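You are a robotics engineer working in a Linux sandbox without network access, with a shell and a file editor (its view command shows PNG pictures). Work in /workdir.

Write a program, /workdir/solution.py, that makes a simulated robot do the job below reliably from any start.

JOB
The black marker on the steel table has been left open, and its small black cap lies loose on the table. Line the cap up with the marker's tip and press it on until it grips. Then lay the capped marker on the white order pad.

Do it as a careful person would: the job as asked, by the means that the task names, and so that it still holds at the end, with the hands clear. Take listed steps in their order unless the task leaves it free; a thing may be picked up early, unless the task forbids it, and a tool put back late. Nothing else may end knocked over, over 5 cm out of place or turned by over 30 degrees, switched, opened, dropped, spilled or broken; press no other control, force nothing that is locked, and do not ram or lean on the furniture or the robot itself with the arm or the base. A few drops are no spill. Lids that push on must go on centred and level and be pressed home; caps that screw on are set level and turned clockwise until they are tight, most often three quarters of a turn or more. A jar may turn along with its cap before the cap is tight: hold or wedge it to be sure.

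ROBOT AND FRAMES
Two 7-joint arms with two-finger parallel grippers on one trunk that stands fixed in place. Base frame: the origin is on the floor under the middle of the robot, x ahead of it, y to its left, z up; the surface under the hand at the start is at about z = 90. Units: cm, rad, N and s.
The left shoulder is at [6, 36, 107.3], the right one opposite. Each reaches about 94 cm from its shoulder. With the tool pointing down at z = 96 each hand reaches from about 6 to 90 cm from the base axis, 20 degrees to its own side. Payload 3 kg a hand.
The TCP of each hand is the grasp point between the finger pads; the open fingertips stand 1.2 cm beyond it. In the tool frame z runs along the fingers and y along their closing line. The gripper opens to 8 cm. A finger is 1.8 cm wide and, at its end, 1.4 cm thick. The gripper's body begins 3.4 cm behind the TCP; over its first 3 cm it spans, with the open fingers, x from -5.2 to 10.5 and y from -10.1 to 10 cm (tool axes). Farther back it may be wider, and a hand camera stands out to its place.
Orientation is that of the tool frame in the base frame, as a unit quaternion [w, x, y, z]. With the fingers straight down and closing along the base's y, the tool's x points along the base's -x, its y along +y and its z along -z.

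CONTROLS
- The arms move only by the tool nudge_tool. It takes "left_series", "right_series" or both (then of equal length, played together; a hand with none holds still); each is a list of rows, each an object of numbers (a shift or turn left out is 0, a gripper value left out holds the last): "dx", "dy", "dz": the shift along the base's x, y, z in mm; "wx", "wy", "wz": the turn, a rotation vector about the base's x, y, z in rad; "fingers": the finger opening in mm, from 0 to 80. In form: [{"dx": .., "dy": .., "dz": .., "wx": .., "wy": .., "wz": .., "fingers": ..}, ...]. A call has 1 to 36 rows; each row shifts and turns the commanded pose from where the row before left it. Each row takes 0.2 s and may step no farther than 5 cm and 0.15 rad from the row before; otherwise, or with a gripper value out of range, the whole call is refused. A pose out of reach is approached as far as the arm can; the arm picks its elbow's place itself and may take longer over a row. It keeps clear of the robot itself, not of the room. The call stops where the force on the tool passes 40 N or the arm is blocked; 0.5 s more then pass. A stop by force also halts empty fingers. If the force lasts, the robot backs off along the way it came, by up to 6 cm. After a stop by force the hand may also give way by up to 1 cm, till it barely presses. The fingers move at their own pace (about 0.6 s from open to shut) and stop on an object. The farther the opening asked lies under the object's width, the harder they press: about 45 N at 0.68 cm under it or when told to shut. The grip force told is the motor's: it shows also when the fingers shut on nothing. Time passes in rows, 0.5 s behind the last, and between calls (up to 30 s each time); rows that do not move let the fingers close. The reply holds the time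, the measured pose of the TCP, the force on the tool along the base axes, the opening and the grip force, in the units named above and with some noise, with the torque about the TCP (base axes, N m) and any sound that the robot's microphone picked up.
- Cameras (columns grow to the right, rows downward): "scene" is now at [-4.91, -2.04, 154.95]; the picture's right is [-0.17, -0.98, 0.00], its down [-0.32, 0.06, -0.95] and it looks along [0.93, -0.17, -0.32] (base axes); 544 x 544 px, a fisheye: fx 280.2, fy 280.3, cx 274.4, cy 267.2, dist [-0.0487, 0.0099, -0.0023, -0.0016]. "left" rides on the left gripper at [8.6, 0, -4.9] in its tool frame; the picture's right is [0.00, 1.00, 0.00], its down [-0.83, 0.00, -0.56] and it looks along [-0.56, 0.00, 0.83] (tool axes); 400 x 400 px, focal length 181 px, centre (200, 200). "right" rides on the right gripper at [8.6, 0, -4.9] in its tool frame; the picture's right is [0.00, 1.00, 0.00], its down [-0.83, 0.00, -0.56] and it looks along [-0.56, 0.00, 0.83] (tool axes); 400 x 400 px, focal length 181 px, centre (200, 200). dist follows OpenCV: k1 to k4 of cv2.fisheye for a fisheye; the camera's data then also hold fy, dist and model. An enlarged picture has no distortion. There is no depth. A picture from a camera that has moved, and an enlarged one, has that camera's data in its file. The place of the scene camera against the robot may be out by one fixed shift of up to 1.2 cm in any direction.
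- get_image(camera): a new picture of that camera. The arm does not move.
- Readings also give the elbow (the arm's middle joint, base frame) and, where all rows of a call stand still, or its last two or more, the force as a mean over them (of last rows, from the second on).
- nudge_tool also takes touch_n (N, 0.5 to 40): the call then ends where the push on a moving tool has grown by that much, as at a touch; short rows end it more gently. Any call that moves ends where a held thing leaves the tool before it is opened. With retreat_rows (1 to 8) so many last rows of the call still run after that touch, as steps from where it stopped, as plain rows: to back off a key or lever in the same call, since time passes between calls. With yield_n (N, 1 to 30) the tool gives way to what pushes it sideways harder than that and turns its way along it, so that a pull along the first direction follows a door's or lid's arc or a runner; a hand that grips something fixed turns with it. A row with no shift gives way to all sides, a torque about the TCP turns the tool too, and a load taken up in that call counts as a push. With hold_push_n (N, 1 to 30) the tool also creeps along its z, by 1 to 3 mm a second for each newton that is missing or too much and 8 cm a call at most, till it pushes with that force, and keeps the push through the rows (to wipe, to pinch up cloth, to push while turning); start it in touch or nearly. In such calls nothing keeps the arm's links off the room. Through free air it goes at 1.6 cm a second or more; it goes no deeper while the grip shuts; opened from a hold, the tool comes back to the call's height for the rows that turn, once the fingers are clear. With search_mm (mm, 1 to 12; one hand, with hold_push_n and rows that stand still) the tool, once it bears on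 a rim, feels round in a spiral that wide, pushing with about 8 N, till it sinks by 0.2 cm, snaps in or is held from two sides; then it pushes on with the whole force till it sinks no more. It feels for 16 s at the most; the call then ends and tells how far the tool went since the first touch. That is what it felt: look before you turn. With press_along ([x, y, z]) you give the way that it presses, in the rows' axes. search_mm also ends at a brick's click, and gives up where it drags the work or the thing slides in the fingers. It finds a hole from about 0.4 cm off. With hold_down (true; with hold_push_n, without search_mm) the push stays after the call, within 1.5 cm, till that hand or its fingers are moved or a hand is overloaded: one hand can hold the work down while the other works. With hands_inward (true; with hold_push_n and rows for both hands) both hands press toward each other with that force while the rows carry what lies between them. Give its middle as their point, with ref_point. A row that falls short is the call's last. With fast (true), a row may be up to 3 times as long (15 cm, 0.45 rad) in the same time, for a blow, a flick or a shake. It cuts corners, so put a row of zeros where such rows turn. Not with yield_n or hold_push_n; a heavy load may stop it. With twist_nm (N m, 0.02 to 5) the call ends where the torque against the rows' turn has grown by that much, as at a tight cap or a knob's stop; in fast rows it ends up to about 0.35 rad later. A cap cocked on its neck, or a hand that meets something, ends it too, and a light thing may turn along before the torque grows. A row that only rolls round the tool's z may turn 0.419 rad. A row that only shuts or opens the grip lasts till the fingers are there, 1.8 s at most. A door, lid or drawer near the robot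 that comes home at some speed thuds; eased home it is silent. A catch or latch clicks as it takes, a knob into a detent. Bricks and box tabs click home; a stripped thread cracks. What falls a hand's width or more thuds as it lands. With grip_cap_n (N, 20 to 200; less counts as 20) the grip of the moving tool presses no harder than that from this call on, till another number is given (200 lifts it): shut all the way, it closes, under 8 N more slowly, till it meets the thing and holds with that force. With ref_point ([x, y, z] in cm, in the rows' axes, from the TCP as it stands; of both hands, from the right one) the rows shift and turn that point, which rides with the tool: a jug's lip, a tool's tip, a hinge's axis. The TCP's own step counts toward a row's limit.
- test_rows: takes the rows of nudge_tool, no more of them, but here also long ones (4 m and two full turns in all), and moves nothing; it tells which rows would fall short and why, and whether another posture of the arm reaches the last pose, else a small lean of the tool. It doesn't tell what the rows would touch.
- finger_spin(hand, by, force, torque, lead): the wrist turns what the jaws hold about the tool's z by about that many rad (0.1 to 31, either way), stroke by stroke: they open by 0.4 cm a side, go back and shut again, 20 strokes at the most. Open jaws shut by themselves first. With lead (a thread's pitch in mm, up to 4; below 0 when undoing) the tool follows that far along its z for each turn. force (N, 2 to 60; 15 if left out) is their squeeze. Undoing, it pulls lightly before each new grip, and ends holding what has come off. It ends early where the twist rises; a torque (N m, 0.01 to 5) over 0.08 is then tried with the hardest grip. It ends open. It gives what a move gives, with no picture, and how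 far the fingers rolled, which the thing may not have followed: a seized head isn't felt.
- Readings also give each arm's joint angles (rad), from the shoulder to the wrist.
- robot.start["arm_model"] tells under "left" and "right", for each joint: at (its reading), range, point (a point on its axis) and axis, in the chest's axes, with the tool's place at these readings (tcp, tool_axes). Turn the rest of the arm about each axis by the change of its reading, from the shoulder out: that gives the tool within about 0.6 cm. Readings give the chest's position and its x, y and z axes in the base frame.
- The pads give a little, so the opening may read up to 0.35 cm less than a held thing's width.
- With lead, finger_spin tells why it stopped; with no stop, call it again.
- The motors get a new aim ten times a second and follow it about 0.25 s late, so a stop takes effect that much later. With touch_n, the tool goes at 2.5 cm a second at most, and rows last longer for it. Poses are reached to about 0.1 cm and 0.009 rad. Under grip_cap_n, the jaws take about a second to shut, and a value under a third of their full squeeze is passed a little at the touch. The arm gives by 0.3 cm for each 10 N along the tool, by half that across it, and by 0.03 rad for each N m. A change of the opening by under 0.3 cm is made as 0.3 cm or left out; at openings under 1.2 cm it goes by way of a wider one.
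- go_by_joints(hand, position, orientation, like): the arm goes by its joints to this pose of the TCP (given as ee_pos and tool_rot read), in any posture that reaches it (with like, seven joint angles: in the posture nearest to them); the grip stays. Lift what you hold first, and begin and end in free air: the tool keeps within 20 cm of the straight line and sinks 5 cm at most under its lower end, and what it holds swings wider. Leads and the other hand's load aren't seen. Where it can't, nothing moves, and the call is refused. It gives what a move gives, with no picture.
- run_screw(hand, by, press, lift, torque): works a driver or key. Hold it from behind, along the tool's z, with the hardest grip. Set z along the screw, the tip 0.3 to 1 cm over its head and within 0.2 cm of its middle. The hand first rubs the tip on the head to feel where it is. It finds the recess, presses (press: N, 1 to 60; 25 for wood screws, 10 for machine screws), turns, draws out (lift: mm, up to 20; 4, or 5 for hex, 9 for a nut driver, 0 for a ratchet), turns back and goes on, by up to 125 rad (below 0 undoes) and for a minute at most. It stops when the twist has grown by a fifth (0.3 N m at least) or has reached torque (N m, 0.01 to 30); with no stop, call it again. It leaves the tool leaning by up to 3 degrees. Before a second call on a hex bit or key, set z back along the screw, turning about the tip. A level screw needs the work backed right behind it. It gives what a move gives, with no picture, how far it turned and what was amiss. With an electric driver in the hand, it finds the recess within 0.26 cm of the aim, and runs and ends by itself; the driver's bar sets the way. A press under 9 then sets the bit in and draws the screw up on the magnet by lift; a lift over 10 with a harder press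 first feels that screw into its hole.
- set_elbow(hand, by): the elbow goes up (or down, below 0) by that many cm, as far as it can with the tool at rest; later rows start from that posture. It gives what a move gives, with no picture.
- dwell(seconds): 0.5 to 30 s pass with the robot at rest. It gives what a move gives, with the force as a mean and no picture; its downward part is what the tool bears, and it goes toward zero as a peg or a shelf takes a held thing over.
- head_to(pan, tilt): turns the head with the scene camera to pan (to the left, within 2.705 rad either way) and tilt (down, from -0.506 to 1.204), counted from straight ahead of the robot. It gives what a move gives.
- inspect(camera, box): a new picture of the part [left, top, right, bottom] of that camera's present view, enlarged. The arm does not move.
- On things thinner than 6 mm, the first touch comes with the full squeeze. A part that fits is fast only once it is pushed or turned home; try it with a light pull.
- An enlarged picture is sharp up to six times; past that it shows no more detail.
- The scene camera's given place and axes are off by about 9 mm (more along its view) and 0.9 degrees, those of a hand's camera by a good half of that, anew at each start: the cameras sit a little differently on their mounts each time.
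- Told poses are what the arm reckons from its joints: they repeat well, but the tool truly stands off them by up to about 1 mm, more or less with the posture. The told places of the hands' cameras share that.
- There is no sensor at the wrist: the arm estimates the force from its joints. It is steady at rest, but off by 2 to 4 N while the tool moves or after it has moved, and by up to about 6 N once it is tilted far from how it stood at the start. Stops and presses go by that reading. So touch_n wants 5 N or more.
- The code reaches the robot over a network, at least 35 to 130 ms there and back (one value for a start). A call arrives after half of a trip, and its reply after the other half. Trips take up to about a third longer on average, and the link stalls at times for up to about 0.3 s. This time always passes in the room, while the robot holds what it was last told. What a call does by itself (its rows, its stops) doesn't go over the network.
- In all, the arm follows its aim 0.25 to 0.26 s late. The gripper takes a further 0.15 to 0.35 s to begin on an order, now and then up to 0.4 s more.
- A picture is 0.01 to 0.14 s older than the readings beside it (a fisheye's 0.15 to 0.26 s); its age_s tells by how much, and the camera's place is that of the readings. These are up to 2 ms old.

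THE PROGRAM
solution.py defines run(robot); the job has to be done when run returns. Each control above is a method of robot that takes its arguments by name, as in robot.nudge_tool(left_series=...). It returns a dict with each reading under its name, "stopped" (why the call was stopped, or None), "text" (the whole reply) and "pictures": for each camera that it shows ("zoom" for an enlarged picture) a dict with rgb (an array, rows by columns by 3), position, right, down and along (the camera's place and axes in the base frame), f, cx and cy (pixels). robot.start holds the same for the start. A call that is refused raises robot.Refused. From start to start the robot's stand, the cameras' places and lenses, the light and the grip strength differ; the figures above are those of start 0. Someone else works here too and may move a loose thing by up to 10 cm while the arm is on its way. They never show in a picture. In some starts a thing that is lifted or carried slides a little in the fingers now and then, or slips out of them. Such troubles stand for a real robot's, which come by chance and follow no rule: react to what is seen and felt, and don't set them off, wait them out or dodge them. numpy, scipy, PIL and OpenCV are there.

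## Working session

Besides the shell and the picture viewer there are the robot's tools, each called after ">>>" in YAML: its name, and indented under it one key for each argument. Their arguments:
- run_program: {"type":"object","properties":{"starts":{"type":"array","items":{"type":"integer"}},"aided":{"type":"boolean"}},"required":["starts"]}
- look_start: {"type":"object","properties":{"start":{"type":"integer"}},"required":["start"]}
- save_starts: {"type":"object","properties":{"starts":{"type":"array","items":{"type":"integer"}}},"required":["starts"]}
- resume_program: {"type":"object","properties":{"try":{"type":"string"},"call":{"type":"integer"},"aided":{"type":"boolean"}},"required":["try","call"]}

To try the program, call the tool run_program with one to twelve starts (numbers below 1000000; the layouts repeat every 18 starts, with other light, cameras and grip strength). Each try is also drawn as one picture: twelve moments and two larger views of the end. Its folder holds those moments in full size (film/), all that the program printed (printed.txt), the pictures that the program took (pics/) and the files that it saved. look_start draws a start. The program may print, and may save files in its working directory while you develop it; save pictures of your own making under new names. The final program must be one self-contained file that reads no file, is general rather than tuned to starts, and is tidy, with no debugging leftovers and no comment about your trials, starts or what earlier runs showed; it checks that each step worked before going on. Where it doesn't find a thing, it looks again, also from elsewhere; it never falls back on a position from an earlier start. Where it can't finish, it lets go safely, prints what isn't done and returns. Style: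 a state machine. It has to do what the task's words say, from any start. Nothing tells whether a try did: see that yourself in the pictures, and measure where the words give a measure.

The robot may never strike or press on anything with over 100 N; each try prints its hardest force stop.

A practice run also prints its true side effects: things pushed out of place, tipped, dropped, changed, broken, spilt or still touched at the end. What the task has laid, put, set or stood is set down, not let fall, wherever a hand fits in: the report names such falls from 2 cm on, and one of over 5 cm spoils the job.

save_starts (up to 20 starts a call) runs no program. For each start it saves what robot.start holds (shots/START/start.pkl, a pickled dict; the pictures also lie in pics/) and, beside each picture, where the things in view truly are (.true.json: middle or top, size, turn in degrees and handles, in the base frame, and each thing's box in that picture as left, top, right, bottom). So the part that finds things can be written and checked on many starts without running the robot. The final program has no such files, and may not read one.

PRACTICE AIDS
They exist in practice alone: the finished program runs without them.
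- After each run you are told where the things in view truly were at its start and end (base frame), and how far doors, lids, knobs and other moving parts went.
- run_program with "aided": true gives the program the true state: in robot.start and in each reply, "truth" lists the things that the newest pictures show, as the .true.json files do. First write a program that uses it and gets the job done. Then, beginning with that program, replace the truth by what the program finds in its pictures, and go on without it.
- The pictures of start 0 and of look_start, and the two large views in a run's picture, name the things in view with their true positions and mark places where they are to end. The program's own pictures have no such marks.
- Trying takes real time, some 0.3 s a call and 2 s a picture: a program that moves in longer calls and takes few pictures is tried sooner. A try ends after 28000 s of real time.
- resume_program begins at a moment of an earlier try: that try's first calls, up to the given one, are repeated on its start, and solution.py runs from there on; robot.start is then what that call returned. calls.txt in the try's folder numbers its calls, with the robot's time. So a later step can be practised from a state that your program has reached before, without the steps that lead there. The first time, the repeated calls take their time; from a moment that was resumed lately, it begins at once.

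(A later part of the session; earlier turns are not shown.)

>>> run_program:
  starts: [200,201,202,203,204,205,206,207,208,209]

```text
start 200: the program ran to its end; ended at 171 s after 143 calls; force stops 0; side effects: none; picture: runs/032_start200/film.png
truly, at the start (base frame, cm): marker middle [69.3, -9.5, 90.7], turned -78.0 degrees; order pad middle [65.8, 11.8, 90.7], turned -66.0 degrees; corner tab middle [59.8, -23.5, 92.5], turned to 0.0 degrees (shut 89.0, open 0.0); corner tab middle [60.0, -23.5, 92.5], turned to -0.0 degrees (shut 89.0, open 0.0); corner tab middle [60.3, -23.8, 92.4], turned to -0.0 degrees (shut 89.0, open 0.0); corner tab middle [59.9, -24.0, 92.3], turned to -0.0 degrees (shut 89.0, open 0.0); corner tab middle [59.6, -23.9, 92.3], turned to 0.0 degrees (shut 89.0, open 0.0); lid side flap middle [67.7, -19.8, 92.5], turned to -0.0 degrees (shut 101.0, open 0.0); lid side flap middle [67.6, -20.1, 92.3], turned to 0.0 degrees (shut 101.0, open 0.0); lid side flap middle [68.0, -20.4, 92.3], turned to -0.0 degrees (shut 101.0, open 0.0); side wall panel middle [51.8, -27.8, 92.5], turned to -0.0 degrees (shut 80.0, open 0.0); side wall panel middle [52.1, -28.1, 92.4], turned to -0.0 degrees (shut 80.0, open 0.0); side wall panel middle [51.6, -27.9, 92.5], turned to -0.0 degrees (shut 80.0, open 0.0); back wall panel middle [65.4, -34.8, 92.5], turned to -0.1 degrees (shut 83.0, open 0.0); stiff spare blank middle [63.6, -35.8, 92.0], turned -61.0 degrees; stiff spare blank middle [63.6, -36.1, 92.2], turned -62.0 degrees
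truly, at the end (base frame, cm): marker middle [65.0, 11.2, 91.5], turned 89.0 degrees; order pad middle [65.8, 11.8, 90.7], turned -66.0 degrees; corner tab middle [43.3, -32.0, 92.5], turned to 0.0 degrees (shut 89.0, open 0.0); corner tab middle [43.5, -31.7, 92.5], turned to 0.0 degrees (shut 89.0, open 0.0); corner tab middle [43.2, -32.5, 92.3], turned to 0.0 degrees (shut 89.0, open 0.0); side wall panel middle [51.6, -27.9, 92.5], turned to -0.0 degrees (shut 80.0, open 0.0); side wall panel middle [51.8, -27.8, 92.5], turned to -0.0 degrees (shut 80.0, open 0.0); side wall panel middle [51.5, -28.4, 92.3], turned to 0.0 degrees (shut 80.0, open 0.0); box lid middle [62.9, 33.2, 96.1], turned to 98.4 degrees (shut 98.0, open 0.0); front wall panel middle [49.1, -43.1, 92.5], turned to 0.0 degrees (shut 83.0, open 0.0); front wall panel middle [49.0, -43.5, 92.3], turned to 0.0 degrees (shut 83.0, open 0.0); blue-backed box blank middle [57.3, -39.0, 92.5], turned -63.0 degrees; fried-chicken box middle [65.8, 34.4, 95.9], turned -67.0 degrees; corner tab middle [59.8, -23.5, 92.5], turned to 0.0 degrees (shut 89.0, open 0.0); stiff spare blank middle [63.6, -36.1, 92.2], turned -62.0 degrees; stiff spare blank middle [63.4, -35.9, 91.9], turned -62.0 degrees
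truly, parts that move: corner tab turns from 89 (shut) to 0 (open) degrees: 0 at the start, 0 to 0 on the way, 0 at the end; corner tab turns from 89 (shut) to 0 (open) degrees: -0 at the start, -0 to -0 on the way, -0 at the end; corner tab turns from 89 (shut) to 0 (open) degrees: -0 at the start, -0 to -0 on the way, -0 at the end; corner tab turns from 89 (shut) to 0 (open) degrees: -0 at the start, -0 to -0 on the way, -0 at the end; corner tab turns from 89 (shut) to 0 (open) degrees: 0 at the start, 0 to 0 on the way, 0 at the end; lid side flap turns from 101 (shut) to 0 (open) degrees: -0 at the start, -0 to -0 on the way, -0 at the end; lid side flap turns from 101 (shut) to 0 (open) degrees: 0 at the start, 0 to 0 on the way, 0 at the end; lid side flap turns from 101 (shut) to 0 (open) degrees: -0 at the start, -0 to -0 on the way, -0 at the end
The capped marker lies on the order pad.

start 201: the program ran to its end; ended at 165 s after 132 calls; force stops 0; side effects: none; picture: runs/032_start201/film.png
truly, at the start (base frame, cm): marker middle [69.3, -14.5, 90.7], turned -78.0 degrees; order pad middle [65.8, 6.8, 90.7], turned -66.0 degrees; box lid middle [62.9, 28.2, 96.1], turned to 98.4 degrees (shut 98.0, open 0.0); corner tab middle [59.8, -28.5, 92.5], turned to 0.0 degrees (shut 89.0, open 0.0); side wall panel middle [51.8, -32.8, 92.5], turned to -0.0 degrees (shut 80.0, open 0.0); side wall panel middle [51.6, -32.9, 92.5], turned to -0.0 degrees (shut 80.0, open 0.0); corner tab middle [60.0, -28.5, 92.5], turned to -0.0 degrees (shut 89.0, open 0.0); side wall panel middle [51.5, -33.4, 92.3], turned to 0.0 degrees (shut 80.0, open 0.0); fried-chicken box middle [65.8, 29.4, 95.9], turned -67.0 degrees; corner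 tab middle [43.5, -36.7, 92.5], turned to 0.0 degrees (shut 89.0, open 0.0); lid side flap middle [67.7, -24.8, 92.5], turned to -0.0 degrees (shut 101.0, open 0.0); lid side flap middle [67.6, -25.1, 92.3], turned to 0.0 degrees (shut 101.0, open 0.0); corner tab middle [43.7, -37.1, 92.4], turned to 0.0 degrees (shut 89.0, open 0.0); corner tab middle [43.3, -37.0, 92.5], turned to 0.0 degrees (shut 89.0, open 0.0); bottle cap middle [75.9, -3.3, 108.5], turned -70.0 degrees; corner tab middle [43.2, -37.5, 92.3], turned to 0.0 degrees (shut 89.0, open 0.0)
truly, at the end (base frame, cm): marker middle [63.8, 6.3, 91.5], turned -93.0 degrees; order pad middle [65.8, 6.9, 90.7], turned -66.0 degrees; corner tab middle [43.3, -37.0, 92.5], turned to 0.0 degrees (shut 89.0, open 0.0); corner tab middle [43.5, -36.7, 92.5], turned to 0.0 degrees (shut 89.0, open 0.0); side wall panel middle [51.6, -32.9, 92.5], turned to -0.0 degrees (shut 80.0, open 0.0); side wall panel middle [51.8, -32.8, 92.5], turned to -0.0 degrees (shut 80.0, open 0.0); corner tab middle [43.2, -37.5, 92.3], turned to 0.0 degrees (shut 89.0, open 0.0); box lid middle [62.9, 28.2, 96.1], turned to 98.4 degrees (shut 98.0, open 0.0); corner tab middle [59.8, -28.5, 92.5], turned to 0.0 degrees (shut 89.0, open 0.0); front wall panel middle [49.1, -48.1, 92.5], turned to 0.0 degrees (shut 83.0, open 0.0); fried-chicken box middle [65.8, 29.4, 95.9], turned -67.0 degrees; blue-backed box blank middle [57.3, -44.0, 92.5], turned -63.0 degrees; front wall panel middle [49.0, -48.5, 92.3], turned to 0.0 degrees (shut 83.0, open 0.0); stiff spare blank middle [63.4, -40.9, 91.9], turned -62.0 degrees; stiff spare blank middle [63.6, -40.8, 92.0], turned -61.0 degrees; stiff spare blank middle [63.5, -41.3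, 91.6], turned -64.0 degrees
truly, parts that move: box lid turns from 98 (shut) to 0 (open) degrees: 98.4 at the start, 98.4 to 98.4 on the way, 98.4 at the end; corner tab turns from 89 (shut) to 0 (open) degrees: 0 at the start, 0 to 0 on the way, 0 at the end; side wall panel turns from 80 (shut) to 0 (open) degrees: -0 at the start, -0 to -0 on the way, -0 at the end; side wall panel turns from 80 (shut) to 0 (open) degrees: -0 at the start, -0 to -0 on the way, -0 at the end; corner tab turns from 89 (shut) to 0 (open) degrees: -0 at the start, -0 to -0 on the way, -0 at the end; side wall panel turns from 80 (shut) to 0 (open) degrees: 0 at the start, 0 to 0 on the way, 0 at the end; corner tab turns from 89 (shut) to 0 (open) degrees: 0 at the start, 0 to 0 on the way, 0 at the end; lid side flap turns from 101 (shut) to 0 (open) degrees: -0 at the start, -0 to -0 on the way, -0 at the end
The capped marker lies on the order pad.

start 202: the program ran to its end; ended at 160 s after 138 calls; force stops 0; side effects: none; picture: runs/032_start202/film.png
truly, at the start (base frame, cm): marker middle [74.3, -9.5, 90.7], turned -78.0 degrees; order pad middle [70.8, 11.8, 90.7], turned -66.0 degrees; box lid middle [67.9, 33.2, 96.1], turned to 98.4 degrees (shut 98.0, open 0.0); corner tab middle [48.3, -32.0, 92.5], turned to 0.0 degrees (shut 89.0, open 0.0); corner tab middle [48.5, -31.7, 92.5], turned to 0.0 degrees (shut 89.0, open 0.0); corner tab middle [48.2, -32.5, 92.3], turned to 0.0 degrees (shut 89.0, open 0.0); side wall panel middle [56.6, -27.9, 92.5], turned to -0.0 degrees (shut 80.0, open 0.0); side wall panel middle [56.8, -27.8, 92.5], turned to -0.0 degrees (shut 80.0, open 0.0); fried-chicken box middle [70.8, 34.4,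 95.9], turned -67.0 degrees; corner tab middle [64.8, -23.5, 92.5], turned to 0.0 degrees (shut 89.0, open 0.0); front wall panel middle [54.1, -43.1, 92.5], turned to 0.0 degrees (shut 83.0, open 0.0); front wall panel middle [54.0, -43.5, 92.3], turned to 0.0 degrees (shut 83.0, open 0.0); blue-backed box blank middle [62.3, -39.0, 92.5], turned -63.0 degrees; stiff spare blank middle [68.4, -35.9, 91.9], turned -62.0 degrees; stiff spare blank middle [68.6, -36.1, 92.2], turned -62.0 degrees; stiff spare blank middle [68.6, -35.8, 92.0], turned -61.0 degrees
truly, at the end (base frame, cm): marker middle [68.8, 11.2, 91.5], turned -101.0 degrees; order pad middle [70.8, 11.8, 90.7], turned -66.0 degrees; corner tab middle [48.3, -32.0, 92.5], turned to 0.0 degrees (shut 89.0, open 0.0); corner tab middle [48.5, -31.7, 92.5], turned to 0.0 degrees (shut 89.0, open 0.0); corner tab middle [48.2, -32.5, 92.3], turned to 0.0 degrees (shut 89.0, open 0.0); side wall panel middle [56.6, -27.9, 92.5], turned to -0.0 degrees (shut 80.0, open 0.0); front wall panel middle [54.1, -43.1, 92.5], turned to 0.0 degrees (shut 83.0, open 0.0); front wall panel middle [54.0, -43.5, 92.3], turned to 0.0 degrees (shut 83.0, open 0.0); box lid middle [67.9, 33.2, 96.1], turned to 98.4 degrees (shut 98.0, open 0.0); blue-backed box blank middle [62.3, -39.0, 92.5], turned -63.0 degrees; corner tab middle [64.8, -23.5, 92.5], turned to 0.0 degrees (shut 89.0, open 0.0); fried-chicken box middle [70.8, 34.4, 95.9], turned -67.0 degrees; stiff spare blank middle [68.6, -36.1, 92.2], turned -62.0 degrees; stiff spare blank middle [68.4, -35.9, 91.9], turned -62.0 degrees; stiff spare blank middle [68.6, -35.8, 92.0], turned -61.0 degrees; stiff spare blank middle [68.5, -36.3, 91.6], turned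 -64.0 degrees
truly, parts that move: box lid turns from 98 (shut) to 0 (open) degrees: 98.4 at the start, 98.4 to 98.4 on the way, 98.4 at the end; corner tab turns from 89 (shut) to 0 (open) degrees: 0 at the start, 0 to 0 on the way, 0 at the end; corner tab turns from 89 (shut) to 0 (open) degrees: 0 at the start, 0 to 0 on the way, 0 at the end; corner tab turns from 89 (shut) to 0 (open) degrees: 0 at the start, 0 to 0 on the way, 0 at the end; side wall panel turns from 80 (shut) to 0 (open) degrees: -0 at the start, -0 to -0 on the way, -0 at the end; side wall panel turns from 80 (shut) to 0 (open) degrees: -0 at the start, -0 to -0 on the way, -0 at the end; corner tab turns from 89 (shut) to 0 (open) degrees: 0 at the start, 0 to 0 on the way, 0 at the end; front wall panel turns from 83 (shut) to 0 (open) degrees: 0 at the start, 0 to 0 on the way, 0 at the end
The capped marker lies on the order pad.

start 203: the program ran to its end; ended at 166 s after 139 calls; force stops 0; side effects: none; picture: runs/032_start203/film.png
truly, at the start (base frame, cm): marker middle [69.3, -9.5, 90.7], turned -78.0 degrees; order pad middle [65.8, 11.8, 90.7], turned -66.0 degrees; box lid middle [62.9, 33.2, 96.1], turned to 98.4 degrees (shut 98.0, open 0.0); fried-chicken box middle [65.8, 34.4, 95.9], turned -67.0 degrees; bottle cap middle [75.9, 1.7, 108.5], turned -70.0 degrees; lid side flap middle [67.7, -19.8, 92.5], turned to -0.0 degrees (shut 101.0, open 0.0); lid side flap middle [68.0, -20.4, 92.3], turned to -0.0 degrees (shut 101.0, open 0.0); lid side flap middle [67.6, -20.1, 92.3], turned to 0.0 degrees (shut 101.0, open 0.0); corner tab middle [60.0, -23.5, 92.5], turned to -0.0 degrees (shut 89.0, open 0.0); corner tab middle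 [59.8, -23.5, 92.5], turned to 0.0 degrees (shut 89.0, open 0.0); corner tab middle [59.6, -23.9, 92.3], turned to 0.0 degrees (shut 89.0, open 0.0); box lid middle [74.1, -30.3, 92.5], turned to 0.0 degrees (shut 97.0, open 0.0); box lid middle [74.3, -30.4, 92.4], turned to 0.0 degrees (shut 97.0, open 0.0); box lid middle [74.6, -30.7, 92.4], turned to 0.0 degrees (shut 97.0, open 0.0); marker cap middle [62.1, -6.0, 92.1], turned -90.0 degrees; back wall panel middle [65.4, -34.8, 92.5], turned to -0.1 degrees (shut 83.0, open 0.0)
truly, at the end (base frame, cm): marker middle [64.8, 11.1, 91.5], turned 81.0 degrees; order pad middle [65.8, 11.8, 90.7], turned -66.0 degrees; corner tab middle [43.3, -32.0, 92.5], turned to 0.0 degrees (shut 89.0, open 0.0); corner tab middle [43.5, -31.7, 92.5], turned to 0.0 degrees (shut 89.0, open 0.0); corner tab middle [43.2, -32.5, 92.3], turned to 0.0 degrees (shut 89.0, open 0.0); side wall panel middle [51.6, -27.9, 92.5], turned to -0.0 degrees (shut 80.0, open 0.0); side wall panel middle [51.8, -27.8, 92.5], turned to -0.0 degrees (shut 80.0, open 0.0); box lid middle [62.9, 33.2, 96.1], turned to 98.4 degrees (shut 98.0, open 0.0); front wall panel middle [49.1, -43.1, 92.5], turned to 0.0 degrees (shut 83.0, open 0.0); front wall panel middle [49.0, -43.5, 92.3], turned to 0.0 degrees (shut 83.0, open 0.0); blue-backed box blank middle [57.3, -39.0, 92.5], turned -63.0 degrees; fried-chicken box middle [65.8, 34.4, 95.9], turned -67.0 degrees; corner tab middle [59.8, -23.5, 92.5], turned to 0.0 degrees (shut 89.0, open 0.0); stiff spare blank middle [63.6, -36.1, 92.2], turned -62.0 degrees; stiff spare blank middle [63.4, -35.9, 91.9], turned -62.0 degrees; stiff spare blank middle [63.6, -35.8, 92.0], turned -61.0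 degrees
truly, parts that move: box lid turns from 98 (shut) to 0 (open) degrees: 98.4 at the start, 98.4 to 98.4 on the way, 98.4 at the end; lid side flap turns from 101 (shut) to 0 (open) degrees: -0 at the start, -0 to -0 on the way, -0 at the end; lid side flap turns from 101 (shut) to 0 (open) degrees: -0 at the start, -0 to -0 on the way, -0 at the end; lid side flap turns from 101 (shut) to 0 (open) degrees: 0 at the start, 0 to 0 on the way, 0 at the end; corner tab turns from 89 (shut) to 0 (open) degrees: -0 at the start, -0 to -0 on the way, -0 at the end; corner tab turns from 89 (shut) to 0 (open) degrees: 0 at the start, 0 to 0 on the way, 0 at the end; corner tab turns from 89 (shut) to 0 (open) degrees: 0 at the start, 0 to 0 on the way, 0 at the end; box lid turns from 97 (shut) to 0 (open) degrees: 0 at the start, 0 to 0 on the way, 0 at the end
The capped marker lies on the order pad.

start 204: the program ran to its end; ended at 166 s after 135 calls; force stops 0; side effects: none; picture: runs/032_start204/film.png
truly, at the start (base frame, cm): marker middle [69.3, -14.5, 90.7], turned -78.0 degrees; order pad middle [65.8, 6.8, 90.7], turned -66.0 degrees; corner tab middle [59.8, -28.5, 92.5], turned to 0.0 degrees (shut 89.0, open 0.0); corner tab middle [60.0, -28.4, 92.5], turned to -0.0 degrees (shut 89.0, open 0.0); corner tab middle [60.3, -28.7, 92.4], turned to -0.0 degrees (shut 89.0, open 0.0); corner tab middle [59.9, -29.0, 92.3], turned to -0.0 degrees (shut 89.0, open 0.0); corner tab middle [59.6, -28.9, 92.3], turned to 0.0 degrees (shut 89.0, open 0.0); lid side flap middle [67.8, -24.8, 92.5], turned to -0.0 degrees (shut 101.0, open 0.0); lid side flap middle [67.6, -25.1, 92.3], turned to 0.0 degrees (shut 101.0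, open 0.0); lid side flap middle [68.0, -25.4, 92.3], turned to -0.0 degrees (shut 101.0, open 0.0); box lid middle [62.9, 28.2, 96.1], turned to 98.4 degrees (shut 98.0, open 0.0); side wall panel middle [51.8, -32.8, 92.5], turned to -0.0 degrees (shut 80.0, open 0.0); side wall panel middle [52.1, -33.1, 92.4], turned to -0.0 degrees (shut 80.0, open 0.0); side wall panel middle [51.6, -32.9, 92.5], turned to -0.0 degrees (shut 80.0, open 0.0); side wall panel middle [51.5, -33.4, 92.3], turned to 0.0 degrees (shut 80.0, open 0.0); fried-chicken box middle [65.8, 29.4, 95.9], turned -67.0 degrees
truly, at the end (base frame, cm): marker middle [64.1, 6.4, 91.5], turned -101.0 degrees; order pad middle [65.8, 6.9, 90.7], turned -66.0 degrees; corner tab middle [43.3, -37.0, 92.5], turned to 0.0 degrees (shut 89.0, open 0.0); corner tab middle [43.5, -36.7, 92.5], turned to 0.0 degrees (shut 89.0, open 0.0); side wall panel middle [51.6, -32.9, 92.5], turned to -0.0 degrees (shut 80.0, open 0.0); side wall panel middle [51.8, -32.8, 92.5], turned to -0.0 degrees (shut 80.0, open 0.0); corner tab middle [43.2, -37.5, 92.3], turned to 0.0 degrees (shut 89.0, open 0.0); box lid middle [62.9, 28.2, 96.1], turned to 98.4 degrees (shut 98.0, open 0.0); corner tab middle [59.8, -28.5, 92.5], turned to 0.0 degrees (shut 89.0, open 0.0); front wall panel middle [49.1, -48.1, 92.5], turned to 0.0 degrees (shut 83.0, open 0.0); blue-backed box blank middle [57.3, -44.0, 92.5], turned -63.0 degrees; fried-chicken box middle [65.8, 29.4, 95.9], turned -67.0 degrees; front wall panel middle [49.0, -48.4, 92.3], turned to 0.0 degrees (shut 83.0, open 0.0); stiff spare blank middle [63.4, -40.8, 91.9], turned -62.0 degrees; stiff spare blank middle [63.6, -40.8, 92.0], turned -61.0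 degrees; stiff spare blank middle [63.5, -41.3, 91.6], turned -64.0 degrees
truly, parts that move: corner tab turns from 89 (shut) to 0 (open) degrees: 0 at the start, 0 to 0 on the way, 0 at the end; corner tab turns from 89 (shut) to 0 (open) degrees: -0 at the start, -0 to -0 on the way, -0 at the end; corner tab turns from 89 (shut) to 0 (open) degrees: -0 at the start, -0 to -0 on the way, -0 at the end; corner tab turns from 89 (shut) to 0 (open) degrees: -0 at the start, -0 to -0 on the way, -0 at the end; corner tab turns from 89 (shut) to 0 (open) degrees: 0 at the start, 0 to 0 on the way, 0 at the end; lid side flap turns from 101 (shut) to 0 (open) degrees: -0 at the start, -0 to -0 on the way, -0 at the end; lid side flap turns from 101 (shut) to 0 (open) degrees: 0 at the start, 0 to 0 on the way, 0 at the end; lid side flap turns from 101 (shut) to 0 (open) degrees: -0 at the start, -0 to -0 on the way, -0 at the end
The capped marker lies on the order pad.

start 205: the program ran to its end; ended at 205 s after 200 calls; force stops 0; side effects: none; picture: runs/032_start205/film.png
truly, at the start (base frame, cm): marker middle [74.3, -9.5, 90.7], turned -78.0 degrees; order pad middle [70.8, 11.8, 90.7], turned -66.0 degrees; box lid middle [67.9, 33.2, 96.1], turned to 98.4 degrees (shut 98.0, open 0.0); lid side flap middle [73.5, 25.8, 96.5], turned to 99.4 degrees (shut 104.0, open 0.0); side wall panel middle [56.6, -27.9, 92.5], turned to -0.0 degrees (shut 80.0, open 0.0); side wall panel middle [56.8, -27.8, 92.5], turned to -0.0 degrees (shut 80.0, open 0.0); fried-chicken box middle [70.8, 34.4, 95.9], turned -67.0 degrees; corner tab middle [48.5, -31.7, 92.5], turned to 0.0 degrees (shut 89.0, open 0.0); corner tab middle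 [48.3, -32.0, 92.5], turned to 0.0 degrees (shut 89.0, open 0.0); corner tab middle [48.2, -32.5, 92.3], turned to 0.0 degrees (shut 89.0, open 0.0); corner tab middle [64.8, -23.5, 92.5], turned to 0.0 degrees (shut 89.0, open 0.0); marker cap middle [67.1, -6.0, 92.1], turned -90.0 degrees; lid side flap middle [72.7, -19.8, 92.5], turned to -0.0 degrees (shut 101.0, open 0.0); blue-backed box blank middle [62.3, -39.0, 92.5], turned -63.0 degrees; bottle cap middle [80.9, 1.7, 108.5], turned -70.0 degrees; front wall panel middle [54.1, -43.1, 92.5], turned to 0.0 degrees (shut 83.0, open 0.0)
truly, at the end (base frame, cm): marker middle [68.9, 11.2, 91.5], turned -96.0 degrees; order pad middle [70.9, 11.8, 90.7], turned -66.0 degrees; corner tab middle [48.3, -32.0, 92.5], turned to 0.0 degrees (shut 89.0, open 0.0); corner tab middle [48.5, -31.7, 92.5], turned to 0.0 degrees (shut 89.0, open 0.0); side wall panel middle [56.6, -27.9, 92.5], turned to -0.0 degrees (shut 80.0, open 0.0); front wall panel middle [54.1, -43.1, 92.5], turned to 0.0 degrees (shut 83.0, open 0.0); front wall panel middle [54.0, -43.5, 92.3], turned to 0.0 degrees (shut 83.0, open 0.0); box lid middle [67.9, 33.2, 96.1], turned to 98.4 degrees (shut 98.0, open 0.0); blue-backed box blank middle [62.3, -39.0, 92.5], turned -63.0 degrees; corner tab middle [64.8, -23.5, 92.5], turned to 0.0 degrees (shut 89.0, open 0.0); fried-chicken box middle [70.8, 34.4, 95.9], turned -67.0 degrees; stiff spare blank middle [68.6, -36.1, 92.2], turned -62.0 degrees; stiff spare blank middle [68.4, -35.9, 91.9], turned -62.0 degrees; stiff spare blank middle [68.6, -35.8, 92.0], turned -61.0 degrees; stiff spare blank middle [68.5, -36.3, 91.6], turned -64.0 degrees; stiff spare blank middle [68.3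, -35.8, 91.1], turned -62.0 degrees
truly, parts that move: box lid turns from 98 (shut) to 0 (open) degrees: 98.4 at the start, 98.4 to 98.4 on the way, 98.4 at the end; lid side flap turns from 104 (shut) to 0 (open) degrees: 99.4 at the start, 99.4 to 99.4 on the way, 99.4 at the end; side wall panel turns from 80 (shut) to 0 (open) degrees: -0 at the start, -0 to -0 on the way, -0 at the end; side wall panel turns from 80 (shut) to 0 (open) degrees: -0 at the start, -0 to -0 on the way, -0 at the end; corner tab turns from 89 (shut) to 0 (open) degrees: 0 at the start, 0 to 0 on the way, 0 at the end; corner tab turns from 89 (shut) to 0 (open) degrees: 0 at the start, 0 to 0 on the way, 0 at the end; corner tab turns from 89 (shut) to 0 (open) degrees: 0 at the start, 0 to 0 on the way, 0 at the end; corner tab turns from 89 (shut) to 0 (open) degrees: 0 at the start, 0 to 0 on the way, 0 at the end
LINE_UP: the part has slipped out of the right hand
The capped marker lies on the order pad.

start 206: the program ran to its end; ended at 166 s after 137 calls; force stops 0; side effects: none; picture: runs/032_start206/film.png
truly, at the start (base frame, cm): marker middle [69.3, -9.5, 90.7], turned -78.0 degrees; order pad middle [65.8, 11.8, 90.7], turned -66.0 degrees; box lid middle [62.9, 33.2, 96.1], turned to 98.4 degrees (shut 98.0, open 0.0); fried-chicken box middle [65.8, 34.4, 95.9], turned -67.0 degrees; corner tab middle [59.8, -23.5, 92.5], turned to 0.0 degrees (shut 89.0, open 0.0); corner tab middle [60.0, -23.4, 92.5], turned to -0.0 degrees (shut 89.0, open 0.0); side wall panel middle [51.8, -27.8, 92.5], turned to -0.0 degrees (shut 80.0, open 0.0); side wall panel middle [51.6, -27.9, 92.5], turned to -0.0 degrees (shut 80.0, open 0.0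); side wall panel middle [51.5, -28.4, 92.3], turned to 0.0 degrees (shut 80.0, open 0.0); fried-chicken box middle [81.7, 15.5, 97.9], turned -44.0 degrees; bottle cap middle [75.9, 1.7, 108.5], turned -70.0 degrees; marker cap middle [62.1, -6.0, 92.1], turned -90.0 degrees; lid side flap middle [67.8, -19.8, 92.5], turned to -0.0 degrees (shut 101.0, open 0.0); lid side flap middle [67.6, -20.1, 92.3], turned to 0.0 degrees (shut 101.0, open 0.0); fried-chicken box middle [85.9, 17.3, 99.4], turned -21.0 degrees; frosted bottle middle [75.9, 1.7, 99.4], turned -70.0 degrees
truly, at the end (base frame, cm): marker middle [64.2, 11.4, 91.5], turned -101.0 degrees; order pad middle [65.8, 11.8, 90.7], turned -66.0 degrees; corner tab middle [43.3, -32.0, 92.5], turned to 0.0 degrees (shut 89.0, open 0.0); corner tab middle [43.5, -31.7, 92.5], turned to 0.0 degrees (shut 89.0, open 0.0); corner tab middle [43.2, -32.5, 92.3], turned to 0.0 degrees (shut 89.0, open 0.0); side wall panel middle [51.6, -27.9, 92.5], turned to -0.0 degrees (shut 80.0, open 0.0); side wall panel middle [51.8, -27.8, 92.5], turned to -0.0 degrees (shut 80.0, open 0.0); box lid middle [62.9, 33.2, 96.1], turned to 98.4 degrees (shut 98.0, open 0.0); front wall panel middle [49.1, -43.1, 92.5], turned to 0.0 degrees (shut 83.0, open 0.0); front wall panel middle [49.0, -43.4, 92.3], turned to 0.0 degrees (shut 83.0, open 0.0); blue-backed box blank middle [57.3, -39.0, 92.5], turned -63.0 degrees; fried-chicken box middle [65.8, 34.4, 95.9], turned -67.0 degrees; corner tab middle [59.8, -23.5, 92.5], turned to 0.0 degrees (shut 89.0, open 0.0); stiff spare blank middle [63.4, -35.8, 91.9], turned -62.0 degrees; stiff spare blank middle [63.6, -35.8, 92.0], turned -61.0 degrees; lid side flap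 middle [68.5, 25.8, 96.5], turned to 99.4 degrees (shut 104.0, open 0.0)
truly, parts that move: box lid turns from 98 (shut) to 0 (open) degrees: 98.4 at the start, 98.4 to 98.4 on the way, 98.4 at the end; corner tab turns from 89 (shut) to 0 (open) degrees: 0 at the start, 0 to 0 on the way, 0 at the end; corner tab turns from 89 (shut) to 0 (open) degrees: -0 at the start, -0 to -0 on the way, -0 at the end; side wall panel turns from 80 (shut) to 0 (open) degrees: -0 at the start, -0 to -0 on the way, -0 at the end; side wall panel turns from 80 (shut) to 0 (open) degrees: -0 at the start, -0 to -0 on the way, -0 at the end; side wall panel turns from 80 (shut) to 0 (open) degrees: 0 at the start, 0 to 0 on the way, 0 at the end; lid side flap turns from 101 (shut) to 0 (open) degrees: -0 at the start, -0 to -0 on the way, -0 at the end; lid side flap turns from 101 (shut) to 0 (open) degrees: 0 at the start, 0 to 0 on the way, 0 at the end
The capped marker lies on the order pad.

start 207: the program ran to its end; ended at 158 s after 128 calls; force stops 0; side effects: none; picture: runs/032_start207/film.png
truly, at the start (base frame, cm): marker middle [69.3, -14.5, 90.7], turned -78.0 degrees; order pad middle [65.8, 6.8, 90.7], turned -66.0 degrees; box lid middle [62.9, 28.2, 96.1], turned to 98.4 degrees (shut 98.0, open 0.0); corner tab middle [59.8, -28.5, 92.5], turned to 0.0 degrees (shut 89.0, open 0.0); corner tab middle [60.0, -28.5, 92.5], turned to -0.0 degrees (shut 89.0, open 0.0); lid side flap middle [67.7, -24.8, 92.5], turned to -0.0 degrees (shut 101.0, open 0.0); lid side flap middle [67.6, -25.1, 92.3], turned to 0.0 degrees (shut 101.0, open 0.0); fried-chicken box middle [65.8, 29.4, 95.9], turned -67.0 degrees; side wall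 panel middle [51.8, -32.8, 92.5], turned to -0.0 degrees (shut 80.0, open 0.0); side wall panel middle [51.6, -32.9, 92.5], turned to -0.0 degrees (shut 80.0, open 0.0); bottle cap middle [75.9, -3.3, 108.5], turned -70.0 degrees; side wall panel middle [51.5, -33.4, 92.3], turned to 0.0 degrees (shut 80.0, open 0.0); marker cap middle [62.1, -11.0, 92.1], turned -90.0 degrees; back wall panel middle [65.4, -39.8, 92.5], turned to -0.1 degrees (shut 83.0, open 0.0); stiff spare blank middle [63.6, -41.1, 92.2], turned -62.0 degrees; stiff spare blank middle [63.6, -40.8, 92.0], turned -61.0 degrees
truly, at the end (base frame, cm): marker middle [64.3, 6.5, 91.5], turned -101.0 degrees; order pad middle [65.9, 6.9, 90.7], turned -66.0 degrees; corner tab middle [43.3, -37.0, 92.5], turned to 0.0 degrees (shut 89.0, open 0.0); corner tab middle [43.5, -36.7, 92.5], turned to 0.0 degrees (shut 89.0, open 0.0); side wall panel middle [51.6, -32.9, 92.5], turned to -0.0 degrees (shut 80.0, open 0.0); side wall panel middle [51.8, -32.8, 92.5], turned to -0.0 degrees (shut 80.0, open 0.0); corner tab middle [43.2, -37.5, 92.3], turned to 0.0 degrees (shut 89.0, open 0.0); box lid middle [62.9, 28.2, 96.1], turned to 98.4 degrees (shut 98.0, open 0.0); corner tab middle [59.8, -28.5, 92.5], turned to 0.0 degrees (shut 89.0, open 0.0); front wall panel middle [49.1, -48.1, 92.5], turned to 0.0 degrees (shut 83.0, open 0.0); blue-backed box blank middle [57.3, -44.0, 92.5], turned -63.0 degrees; fried-chicken box middle [65.8, 29.4, 95.9], turned -67.0 degrees; front wall panel middle [49.0, -48.5, 92.3], turned to 0.0 degrees (shut 83.0, open 0.0); stiff spare blank middle [63.6, -41.1, 92.2], turned -62.0 degrees; stiff spare blank middle [63.4, -40.9, 91.9], turned -62.0 degrees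; stiff spare blank middle [63.6, -40.8, 92.0], turned -61.0 degrees
truly, parts that move: box lid turns from 98 (shut) to 0 (open) degrees: 98.4 at the start, 98.4 to 98.4 on the way, 98.4 at the end; corner tab turns from 89 (shut) to 0 (open) degrees: 0 at the start, 0 to 0 on the way, 0 at the end; corner tab turns from 89 (shut) to 0 (open) degrees: -0 at the start, -0 to -0 on the way, -0 at the end; lid side flap turns from 101 (shut) to 0 (open) degrees: -0 at the start, -0 to -0 on the way, -0 at the end; lid side flap turns from 101 (shut) to 0 (open) degrees: 0 at the start, 0 to 0 on the way, 0 at the end; side wall panel turns from 80 (shut) to 0 (open) degrees: -0 at the start, -0 to -0 on the way, -0 at the end; side wall panel turns from 80 (shut) to 0 (open) degrees: -0 at the start, -0 to -0 on the way, -0 at the end; side wall panel turns from 80 (shut) to 0 (open) degrees: 0 at the start, 0 to 0 on the way, 0 at the end
The capped marker lies on the order pad.

start 208: the program ran to its end; ended at 148 s after 133 calls; force stops 0; side effects: none; picture: runs/032_start208/film.png
truly, at the start (base frame, cm): marker middle [74.3, -9.5, 90.7], turned -78.0 degrees; order pad middle [70.8, 11.8, 90.7], turned -66.0 degrees; box lid middle [67.9, 33.2, 96.1], turned to 98.4 degrees (shut 98.0, open 0.0); corner tab middle [64.8, -23.5, 92.5], turned to 0.0 degrees (shut 89.0, open 0.0); corner tab middle [65.0, -23.5, 92.5], turned to -0.0 degrees (shut 89.0, open 0.0); fried-chicken box middle [70.8, 34.4, 95.9], turned -67.0 degrees; side wall panel middle [56.8, -27.8, 92.5], turned to -0.0 degrees (shut 80.0, open 0.0); side wall panel middle [56.6, -27.9, 92.5], turned to -0.0 degrees (shut 80.0, open 0.0); side wall panel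 middle [57.1, -28.1, 92.4], turned to -0.0 degrees (shut 80.0, open 0.0); side wall panel middle [56.5, -28.4, 92.3], turned to 0.0 degrees (shut 80.0, open 0.0); lid side flap middle [72.7, -19.8, 92.5], turned to -0.0 degrees (shut 101.0, open 0.0); lid side flap middle [72.6, -20.1, 92.3], turned to 0.0 degrees (shut 101.0, open 0.0); lid side flap middle [73.0, -20.4, 92.3], turned to -0.0 degrees (shut 101.0, open 0.0); back wall panel middle [70.4, -34.8, 92.5], turned to -0.1 degrees (shut 83.0, open 0.0); stiff spare blank middle [68.4, -35.9, 91.9], turned -62.0 degrees; stiff spare blank middle [68.6, -35.8, 92.0], turned -61.0 degrees
truly, at the end (base frame, cm): marker middle [68.7, 11.4, 91.5], turned -95.0 degrees; order pad middle [70.9, 11.8, 90.7], turned -66.0 degrees; corner tab middle [48.3, -32.0, 92.5], turned to 0.0 degrees (shut 89.0, open 0.0); corner tab middle [48.5, -31.7, 92.5], turned to 0.0 degrees (shut 89.0, open 0.0); corner tab middle [48.2, -32.5, 92.3], turned to 0.0 degrees (shut 89.0, open 0.0); side wall panel middle [56.6, -27.9, 92.5], turned to -0.0 degrees (shut 80.0, open 0.0); front wall panel middle [54.1, -43.1, 92.5], turned to 0.0 degrees (shut 83.0, open 0.0); front wall panel middle [54.0, -43.5, 92.3], turned to 0.0 degrees (shut 83.0, open 0.0); box lid middle [67.9, 33.2, 96.1], turned to 98.4 degrees (shut 98.0, open 0.0); blue-backed box blank middle [62.3, -39.0, 92.5], turned -63.0 degrees; corner tab middle [64.8, -23.5, 92.5], turned to 0.0 degrees (shut 89.0, open 0.0); fried-chicken box middle [70.8, 34.4, 95.9], turned -67.0 degrees; stiff spare blank middle [68.4, -35.9, 91.9], turned -62.0 degrees; stiff spare blank middle [68.6, -35.8, 92.0], turned -61.0 degrees; stiff spare blank middle [68.5, -36.3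, 91.6], turned -64.0 degrees; stiff spare blank middle [68.3, -35.8, 91.1], turned -62.0 degrees
truly, parts that move: box lid turns from 98 (shut) to 0 (open) degrees: 98.4 at the start, 98.4 to 98.4 on the way, 98.4 at the end; corner tab turns from 89 (shut) to 0 (open) degrees: 0 at the start, 0 to 0 on the way, 0 at the end; corner tab turns from 89 (shut) to 0 (open) degrees: -0 at the start, -0 to -0 on the way, -0 at the end; side wall panel turns from 80 (shut) to 0 (open) degrees: -0 at the start, -0 to -0 on the way, -0 at the end; side wall panel turns from 80 (shut) to 0 (open) degrees: -0 at the start, -0 to -0 on the way, -0 at the end; side wall panel turns from 80 (shut) to 0 (open) degrees: -0 at the start, -0 to -0 on the way, -0 at the end; side wall panel turns from 80 (shut) to 0 (open) degrees: 0 at the start, 0 to 0 on the way, 0 at the end; lid side flap turns from 101 (shut) to 0 (open) degrees: -0 at the start, -0 to -0 on the way, -0 at the end
The capped marker lies on the order pad.

start 209: the program ran to its end; ended at 165 s after 140 calls; force stops 0; side effects: none; picture: runs/032_start209/film.png
truly, at the start (base frame, cm): marker middle [69.3, -9.5, 90.7], turned -78.0 degrees; order pad middle [65.8, 11.8, 90.7], turned -66.0 degrees; corner tab middle [59.8, -23.5, 92.5], turned to 0.0 degrees (shut 89.0, open 0.0); corner tab middle [60.0, -23.5, 92.5], turned to -0.0 degrees (shut 89.0, open 0.0); side wall panel middle [51.8, -27.8, 92.5], turned to -0.0 degrees (shut 80.0, open 0.0); side wall panel middle [51.6, -27.9, 92.5], turned to -0.0 degrees (shut 80.0, open 0.0); box lid middle [62.9, 33.2, 96.1], turned to 98.4 degrees (shut 98.0, open 0.0); side wall panel middle [51.5, -28.4, 92.3],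 turned to 0.0 degrees (shut 80.0, open 0.0); bottle cap middle [75.9, 1.7, 108.5], turned -70.0 degrees; lid side flap middle [67.7, -19.8, 92.5], turned to -0.0 degrees (shut 101.0, open 0.0); fried-chicken box middle [65.8, 34.4, 95.9], turned -67.0 degrees; marker cap middle [62.1, -6.0, 92.1], turned -90.0 degrees; corner tab middle [43.5, -31.7, 92.5], turned to 0.0 degrees (shut 89.0, open 0.0); corner tab middle [43.7, -32.1, 92.4], turned to 0.0 degrees (shut 89.0, open 0.0); corner tab middle [43.3, -32.0, 92.5], turned to 0.0 degrees (shut 89.0, open 0.0); corner tab middle [43.2, -32.5, 92.3], turned to 0.0 degrees (shut 89.0, open 0.0)
truly, at the end (base frame, cm): marker middle [64.4, 11.4, 91.5], turned -95.0 degrees; order pad middle [65.9, 11.9, 90.7], turned -66.0 degrees; corner tab middle [43.3, -32.0, 92.5], turned to 0.0 degrees (shut 89.0, open 0.0); corner tab middle [43.5, -31.7, 92.5], turned to 0.0 degrees (shut 89.0, open 0.0); corner tab middle [43.2, -32.5, 92.3], turned to 0.0 degrees (shut 89.0, open 0.0); side wall panel middle [51.6, -27.9, 92.5], turned to -0.0 degrees (shut 80.0, open 0.0); side wall panel middle [51.8, -27.8, 92.5], turned to -0.0 degrees (shut 80.0, open 0.0); box lid middle [62.9, 33.2, 96.1], turned to 98.4 degrees (shut 98.0, open 0.0); front wall panel middle [49.1, -43.1, 92.5], turned to 0.0 degrees (shut 83.0, open 0.0); front wall panel middle [49.0, -43.5, 92.3], turned to 0.0 degrees (shut 83.0, open 0.0); blue-backed box blank middle [57.3, -39.0, 92.5], turned -63.0 degrees; fried-chicken box middle [65.8, 34.4, 95.9], turned -67.0 degrees; corner tab middle [59.8, -23.5, 92.5], turned to 0.0 degrees (shut 89.0, open 0.0); stiff spare blank middle [63.6, -36.1, 92.2], turned -62.0 degrees; stiff spare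 blank middle [63.4, -35.9, 91.9], turned -62.0 degrees; stiff spare blank middle [63.6, -35.8, 92.0], turned -61.0 degrees
truly, parts that move: corner tab turns from 89 (shut) to 0 (open) degrees: 0 at the start, 0 to 0 on the way, 0 at the end; corner tab turns from 89 (shut) to 0 (open) degrees: -0 at the start, -0 to -0 on the way, -0 at the end; side wall panel turns from 80 (shut) to 0 (open) degrees: -0 at the start, -0 to -0 on the way, -0 at the end; side wall panel turns from 80 (shut) to 0 (open) degrees: -0 at the start, -0 to -0 on the way, -0 at the end; box lid turns from 98 (shut) to 0 (open) degrees: 98.4 at the start, 98.4 to 98.4 on the way, 98.4 at the end; side wall panel turns from 80 (shut) to 0 (open) degrees: 0 at the start, 0 to 0 on the way, 0 at the end; lid side flap turns from 101 (shut) to 0 (open) degrees: -0 at the start, -0 to -0 on the way, -0 at the end; corner tab turns from 89 (shut) to 0 (open) degrees: 0 at the start, 0 to 0 on the way, 0 at the end
The capped marker lies on the order pad.
```

```bash
cd /workdir && ls runs/032_start200/pics | tail -12; ls runs/032_start200/film; tail -22 runs/032_start200/calls.txt; for d in runs/032_*; do echo $d $(cat $d/printed.txt | tr '\n' '|'); done; cat runs/032_start200/pics/$(ls runs/032_start200/pics | grep json | tail -1)
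```

```text
114_zoom.json
114_zoom.png
115_zoom.json
115_zoom.png
135_zoom.json
135_zoom.png
158_zoom.json
158_zoom.png
159_zoom.json
159_zoom.png
165_zoom.json
165_zoom.png
00_0s.png
01_6s.png
02_22s.png
03_43s.png
04_53s.png
05_70s.png
06_83s.png
07_105s.png
08_117s.png
09_131s.png
10_155s.png
11_171s.png
122 139.6 s nudge_tool
123 143.3 s nudge_tool
124 144.6 s nudge_tool
125 146.8 s nudge_tool
126 148.6 s nudge_tool
127 150.7 s nudge_tool
128 152.7 s nudge_tool
129 154.8 s nudge_tool
130 154.9 s test_rows
131 156.0 s nudge_tool
132 156.1 s test_rows
133 156.3 s test_rows
134 158.4 s nudge_tool
135 158.5 s inspect
136 161.6 s inspect
137 164.6 s test_rows
138 164.7 s test_rows
139 164.9 s test_rows
140 165.9 s nudge_tool
141 166.0 s inspect
142 166.7 s test_rows
143 171.1 s nudge_tool
runs/032_start200 The capped marker lies on the order pad.|
runs/032_start201 The capped marker lies on the order pad.|
runs/032_start202 The capped marker lies on the order pad.|
runs/032_start203 The capped marker lies on the order pad.|
runs/032_start204 The capped marker lies on the order pad.|
runs/032_start205 LINE_UP: the part has slipped out of the right hand|The capped marker lies on the order pad.|
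runs/032_start206 The capped marker lies on the order pad.|
runs/032_start207 The capped marker lies on the order pad.|
runs/032_start208 The capped marker lies on the order pad.|
runs/032_start209 The capped marker lies on the order pad.|
{"position": [53.33, 11.87, 118.97], "right": [-0.004, 1.0, -0.003], "down": [0.8292, 0.005, 0.5588], "along": [0.5588, -0.0003, -0.8293], "f": 276.0, "cx": 200.0, "cy": 250.4, "age_s": 0.037}
```

```bash
cd /workdir && cat > t_end.py <<'E'
import sys,glob,os
from PIL import Image, ImageDraw
ds=sorted(glob.glob('runs/'+sys.argv[1]))
W=320
im=Image.new('RGB',(W*4,W*((len(ds)+3)//4)))
for i,d in enumerate(ds):
    ps=sorted(glob.glob(d+'/pics/*_zoom.png'),key=lambda p:int(os.path.basename(p).split('_')[0]))
    t=Image.open(ps[-2]).convert('RGB').resize((W,W),Image.LANCZOS)
    ImageDraw.Draw(t).text((4,4),os.path.basename(d),fill=(255,0,0))
    im.paste(t,(W*(i%4),W*(i//4)))
im.save('v.png')
E
python t_end.py '032*'
```

```text
(no output)
```

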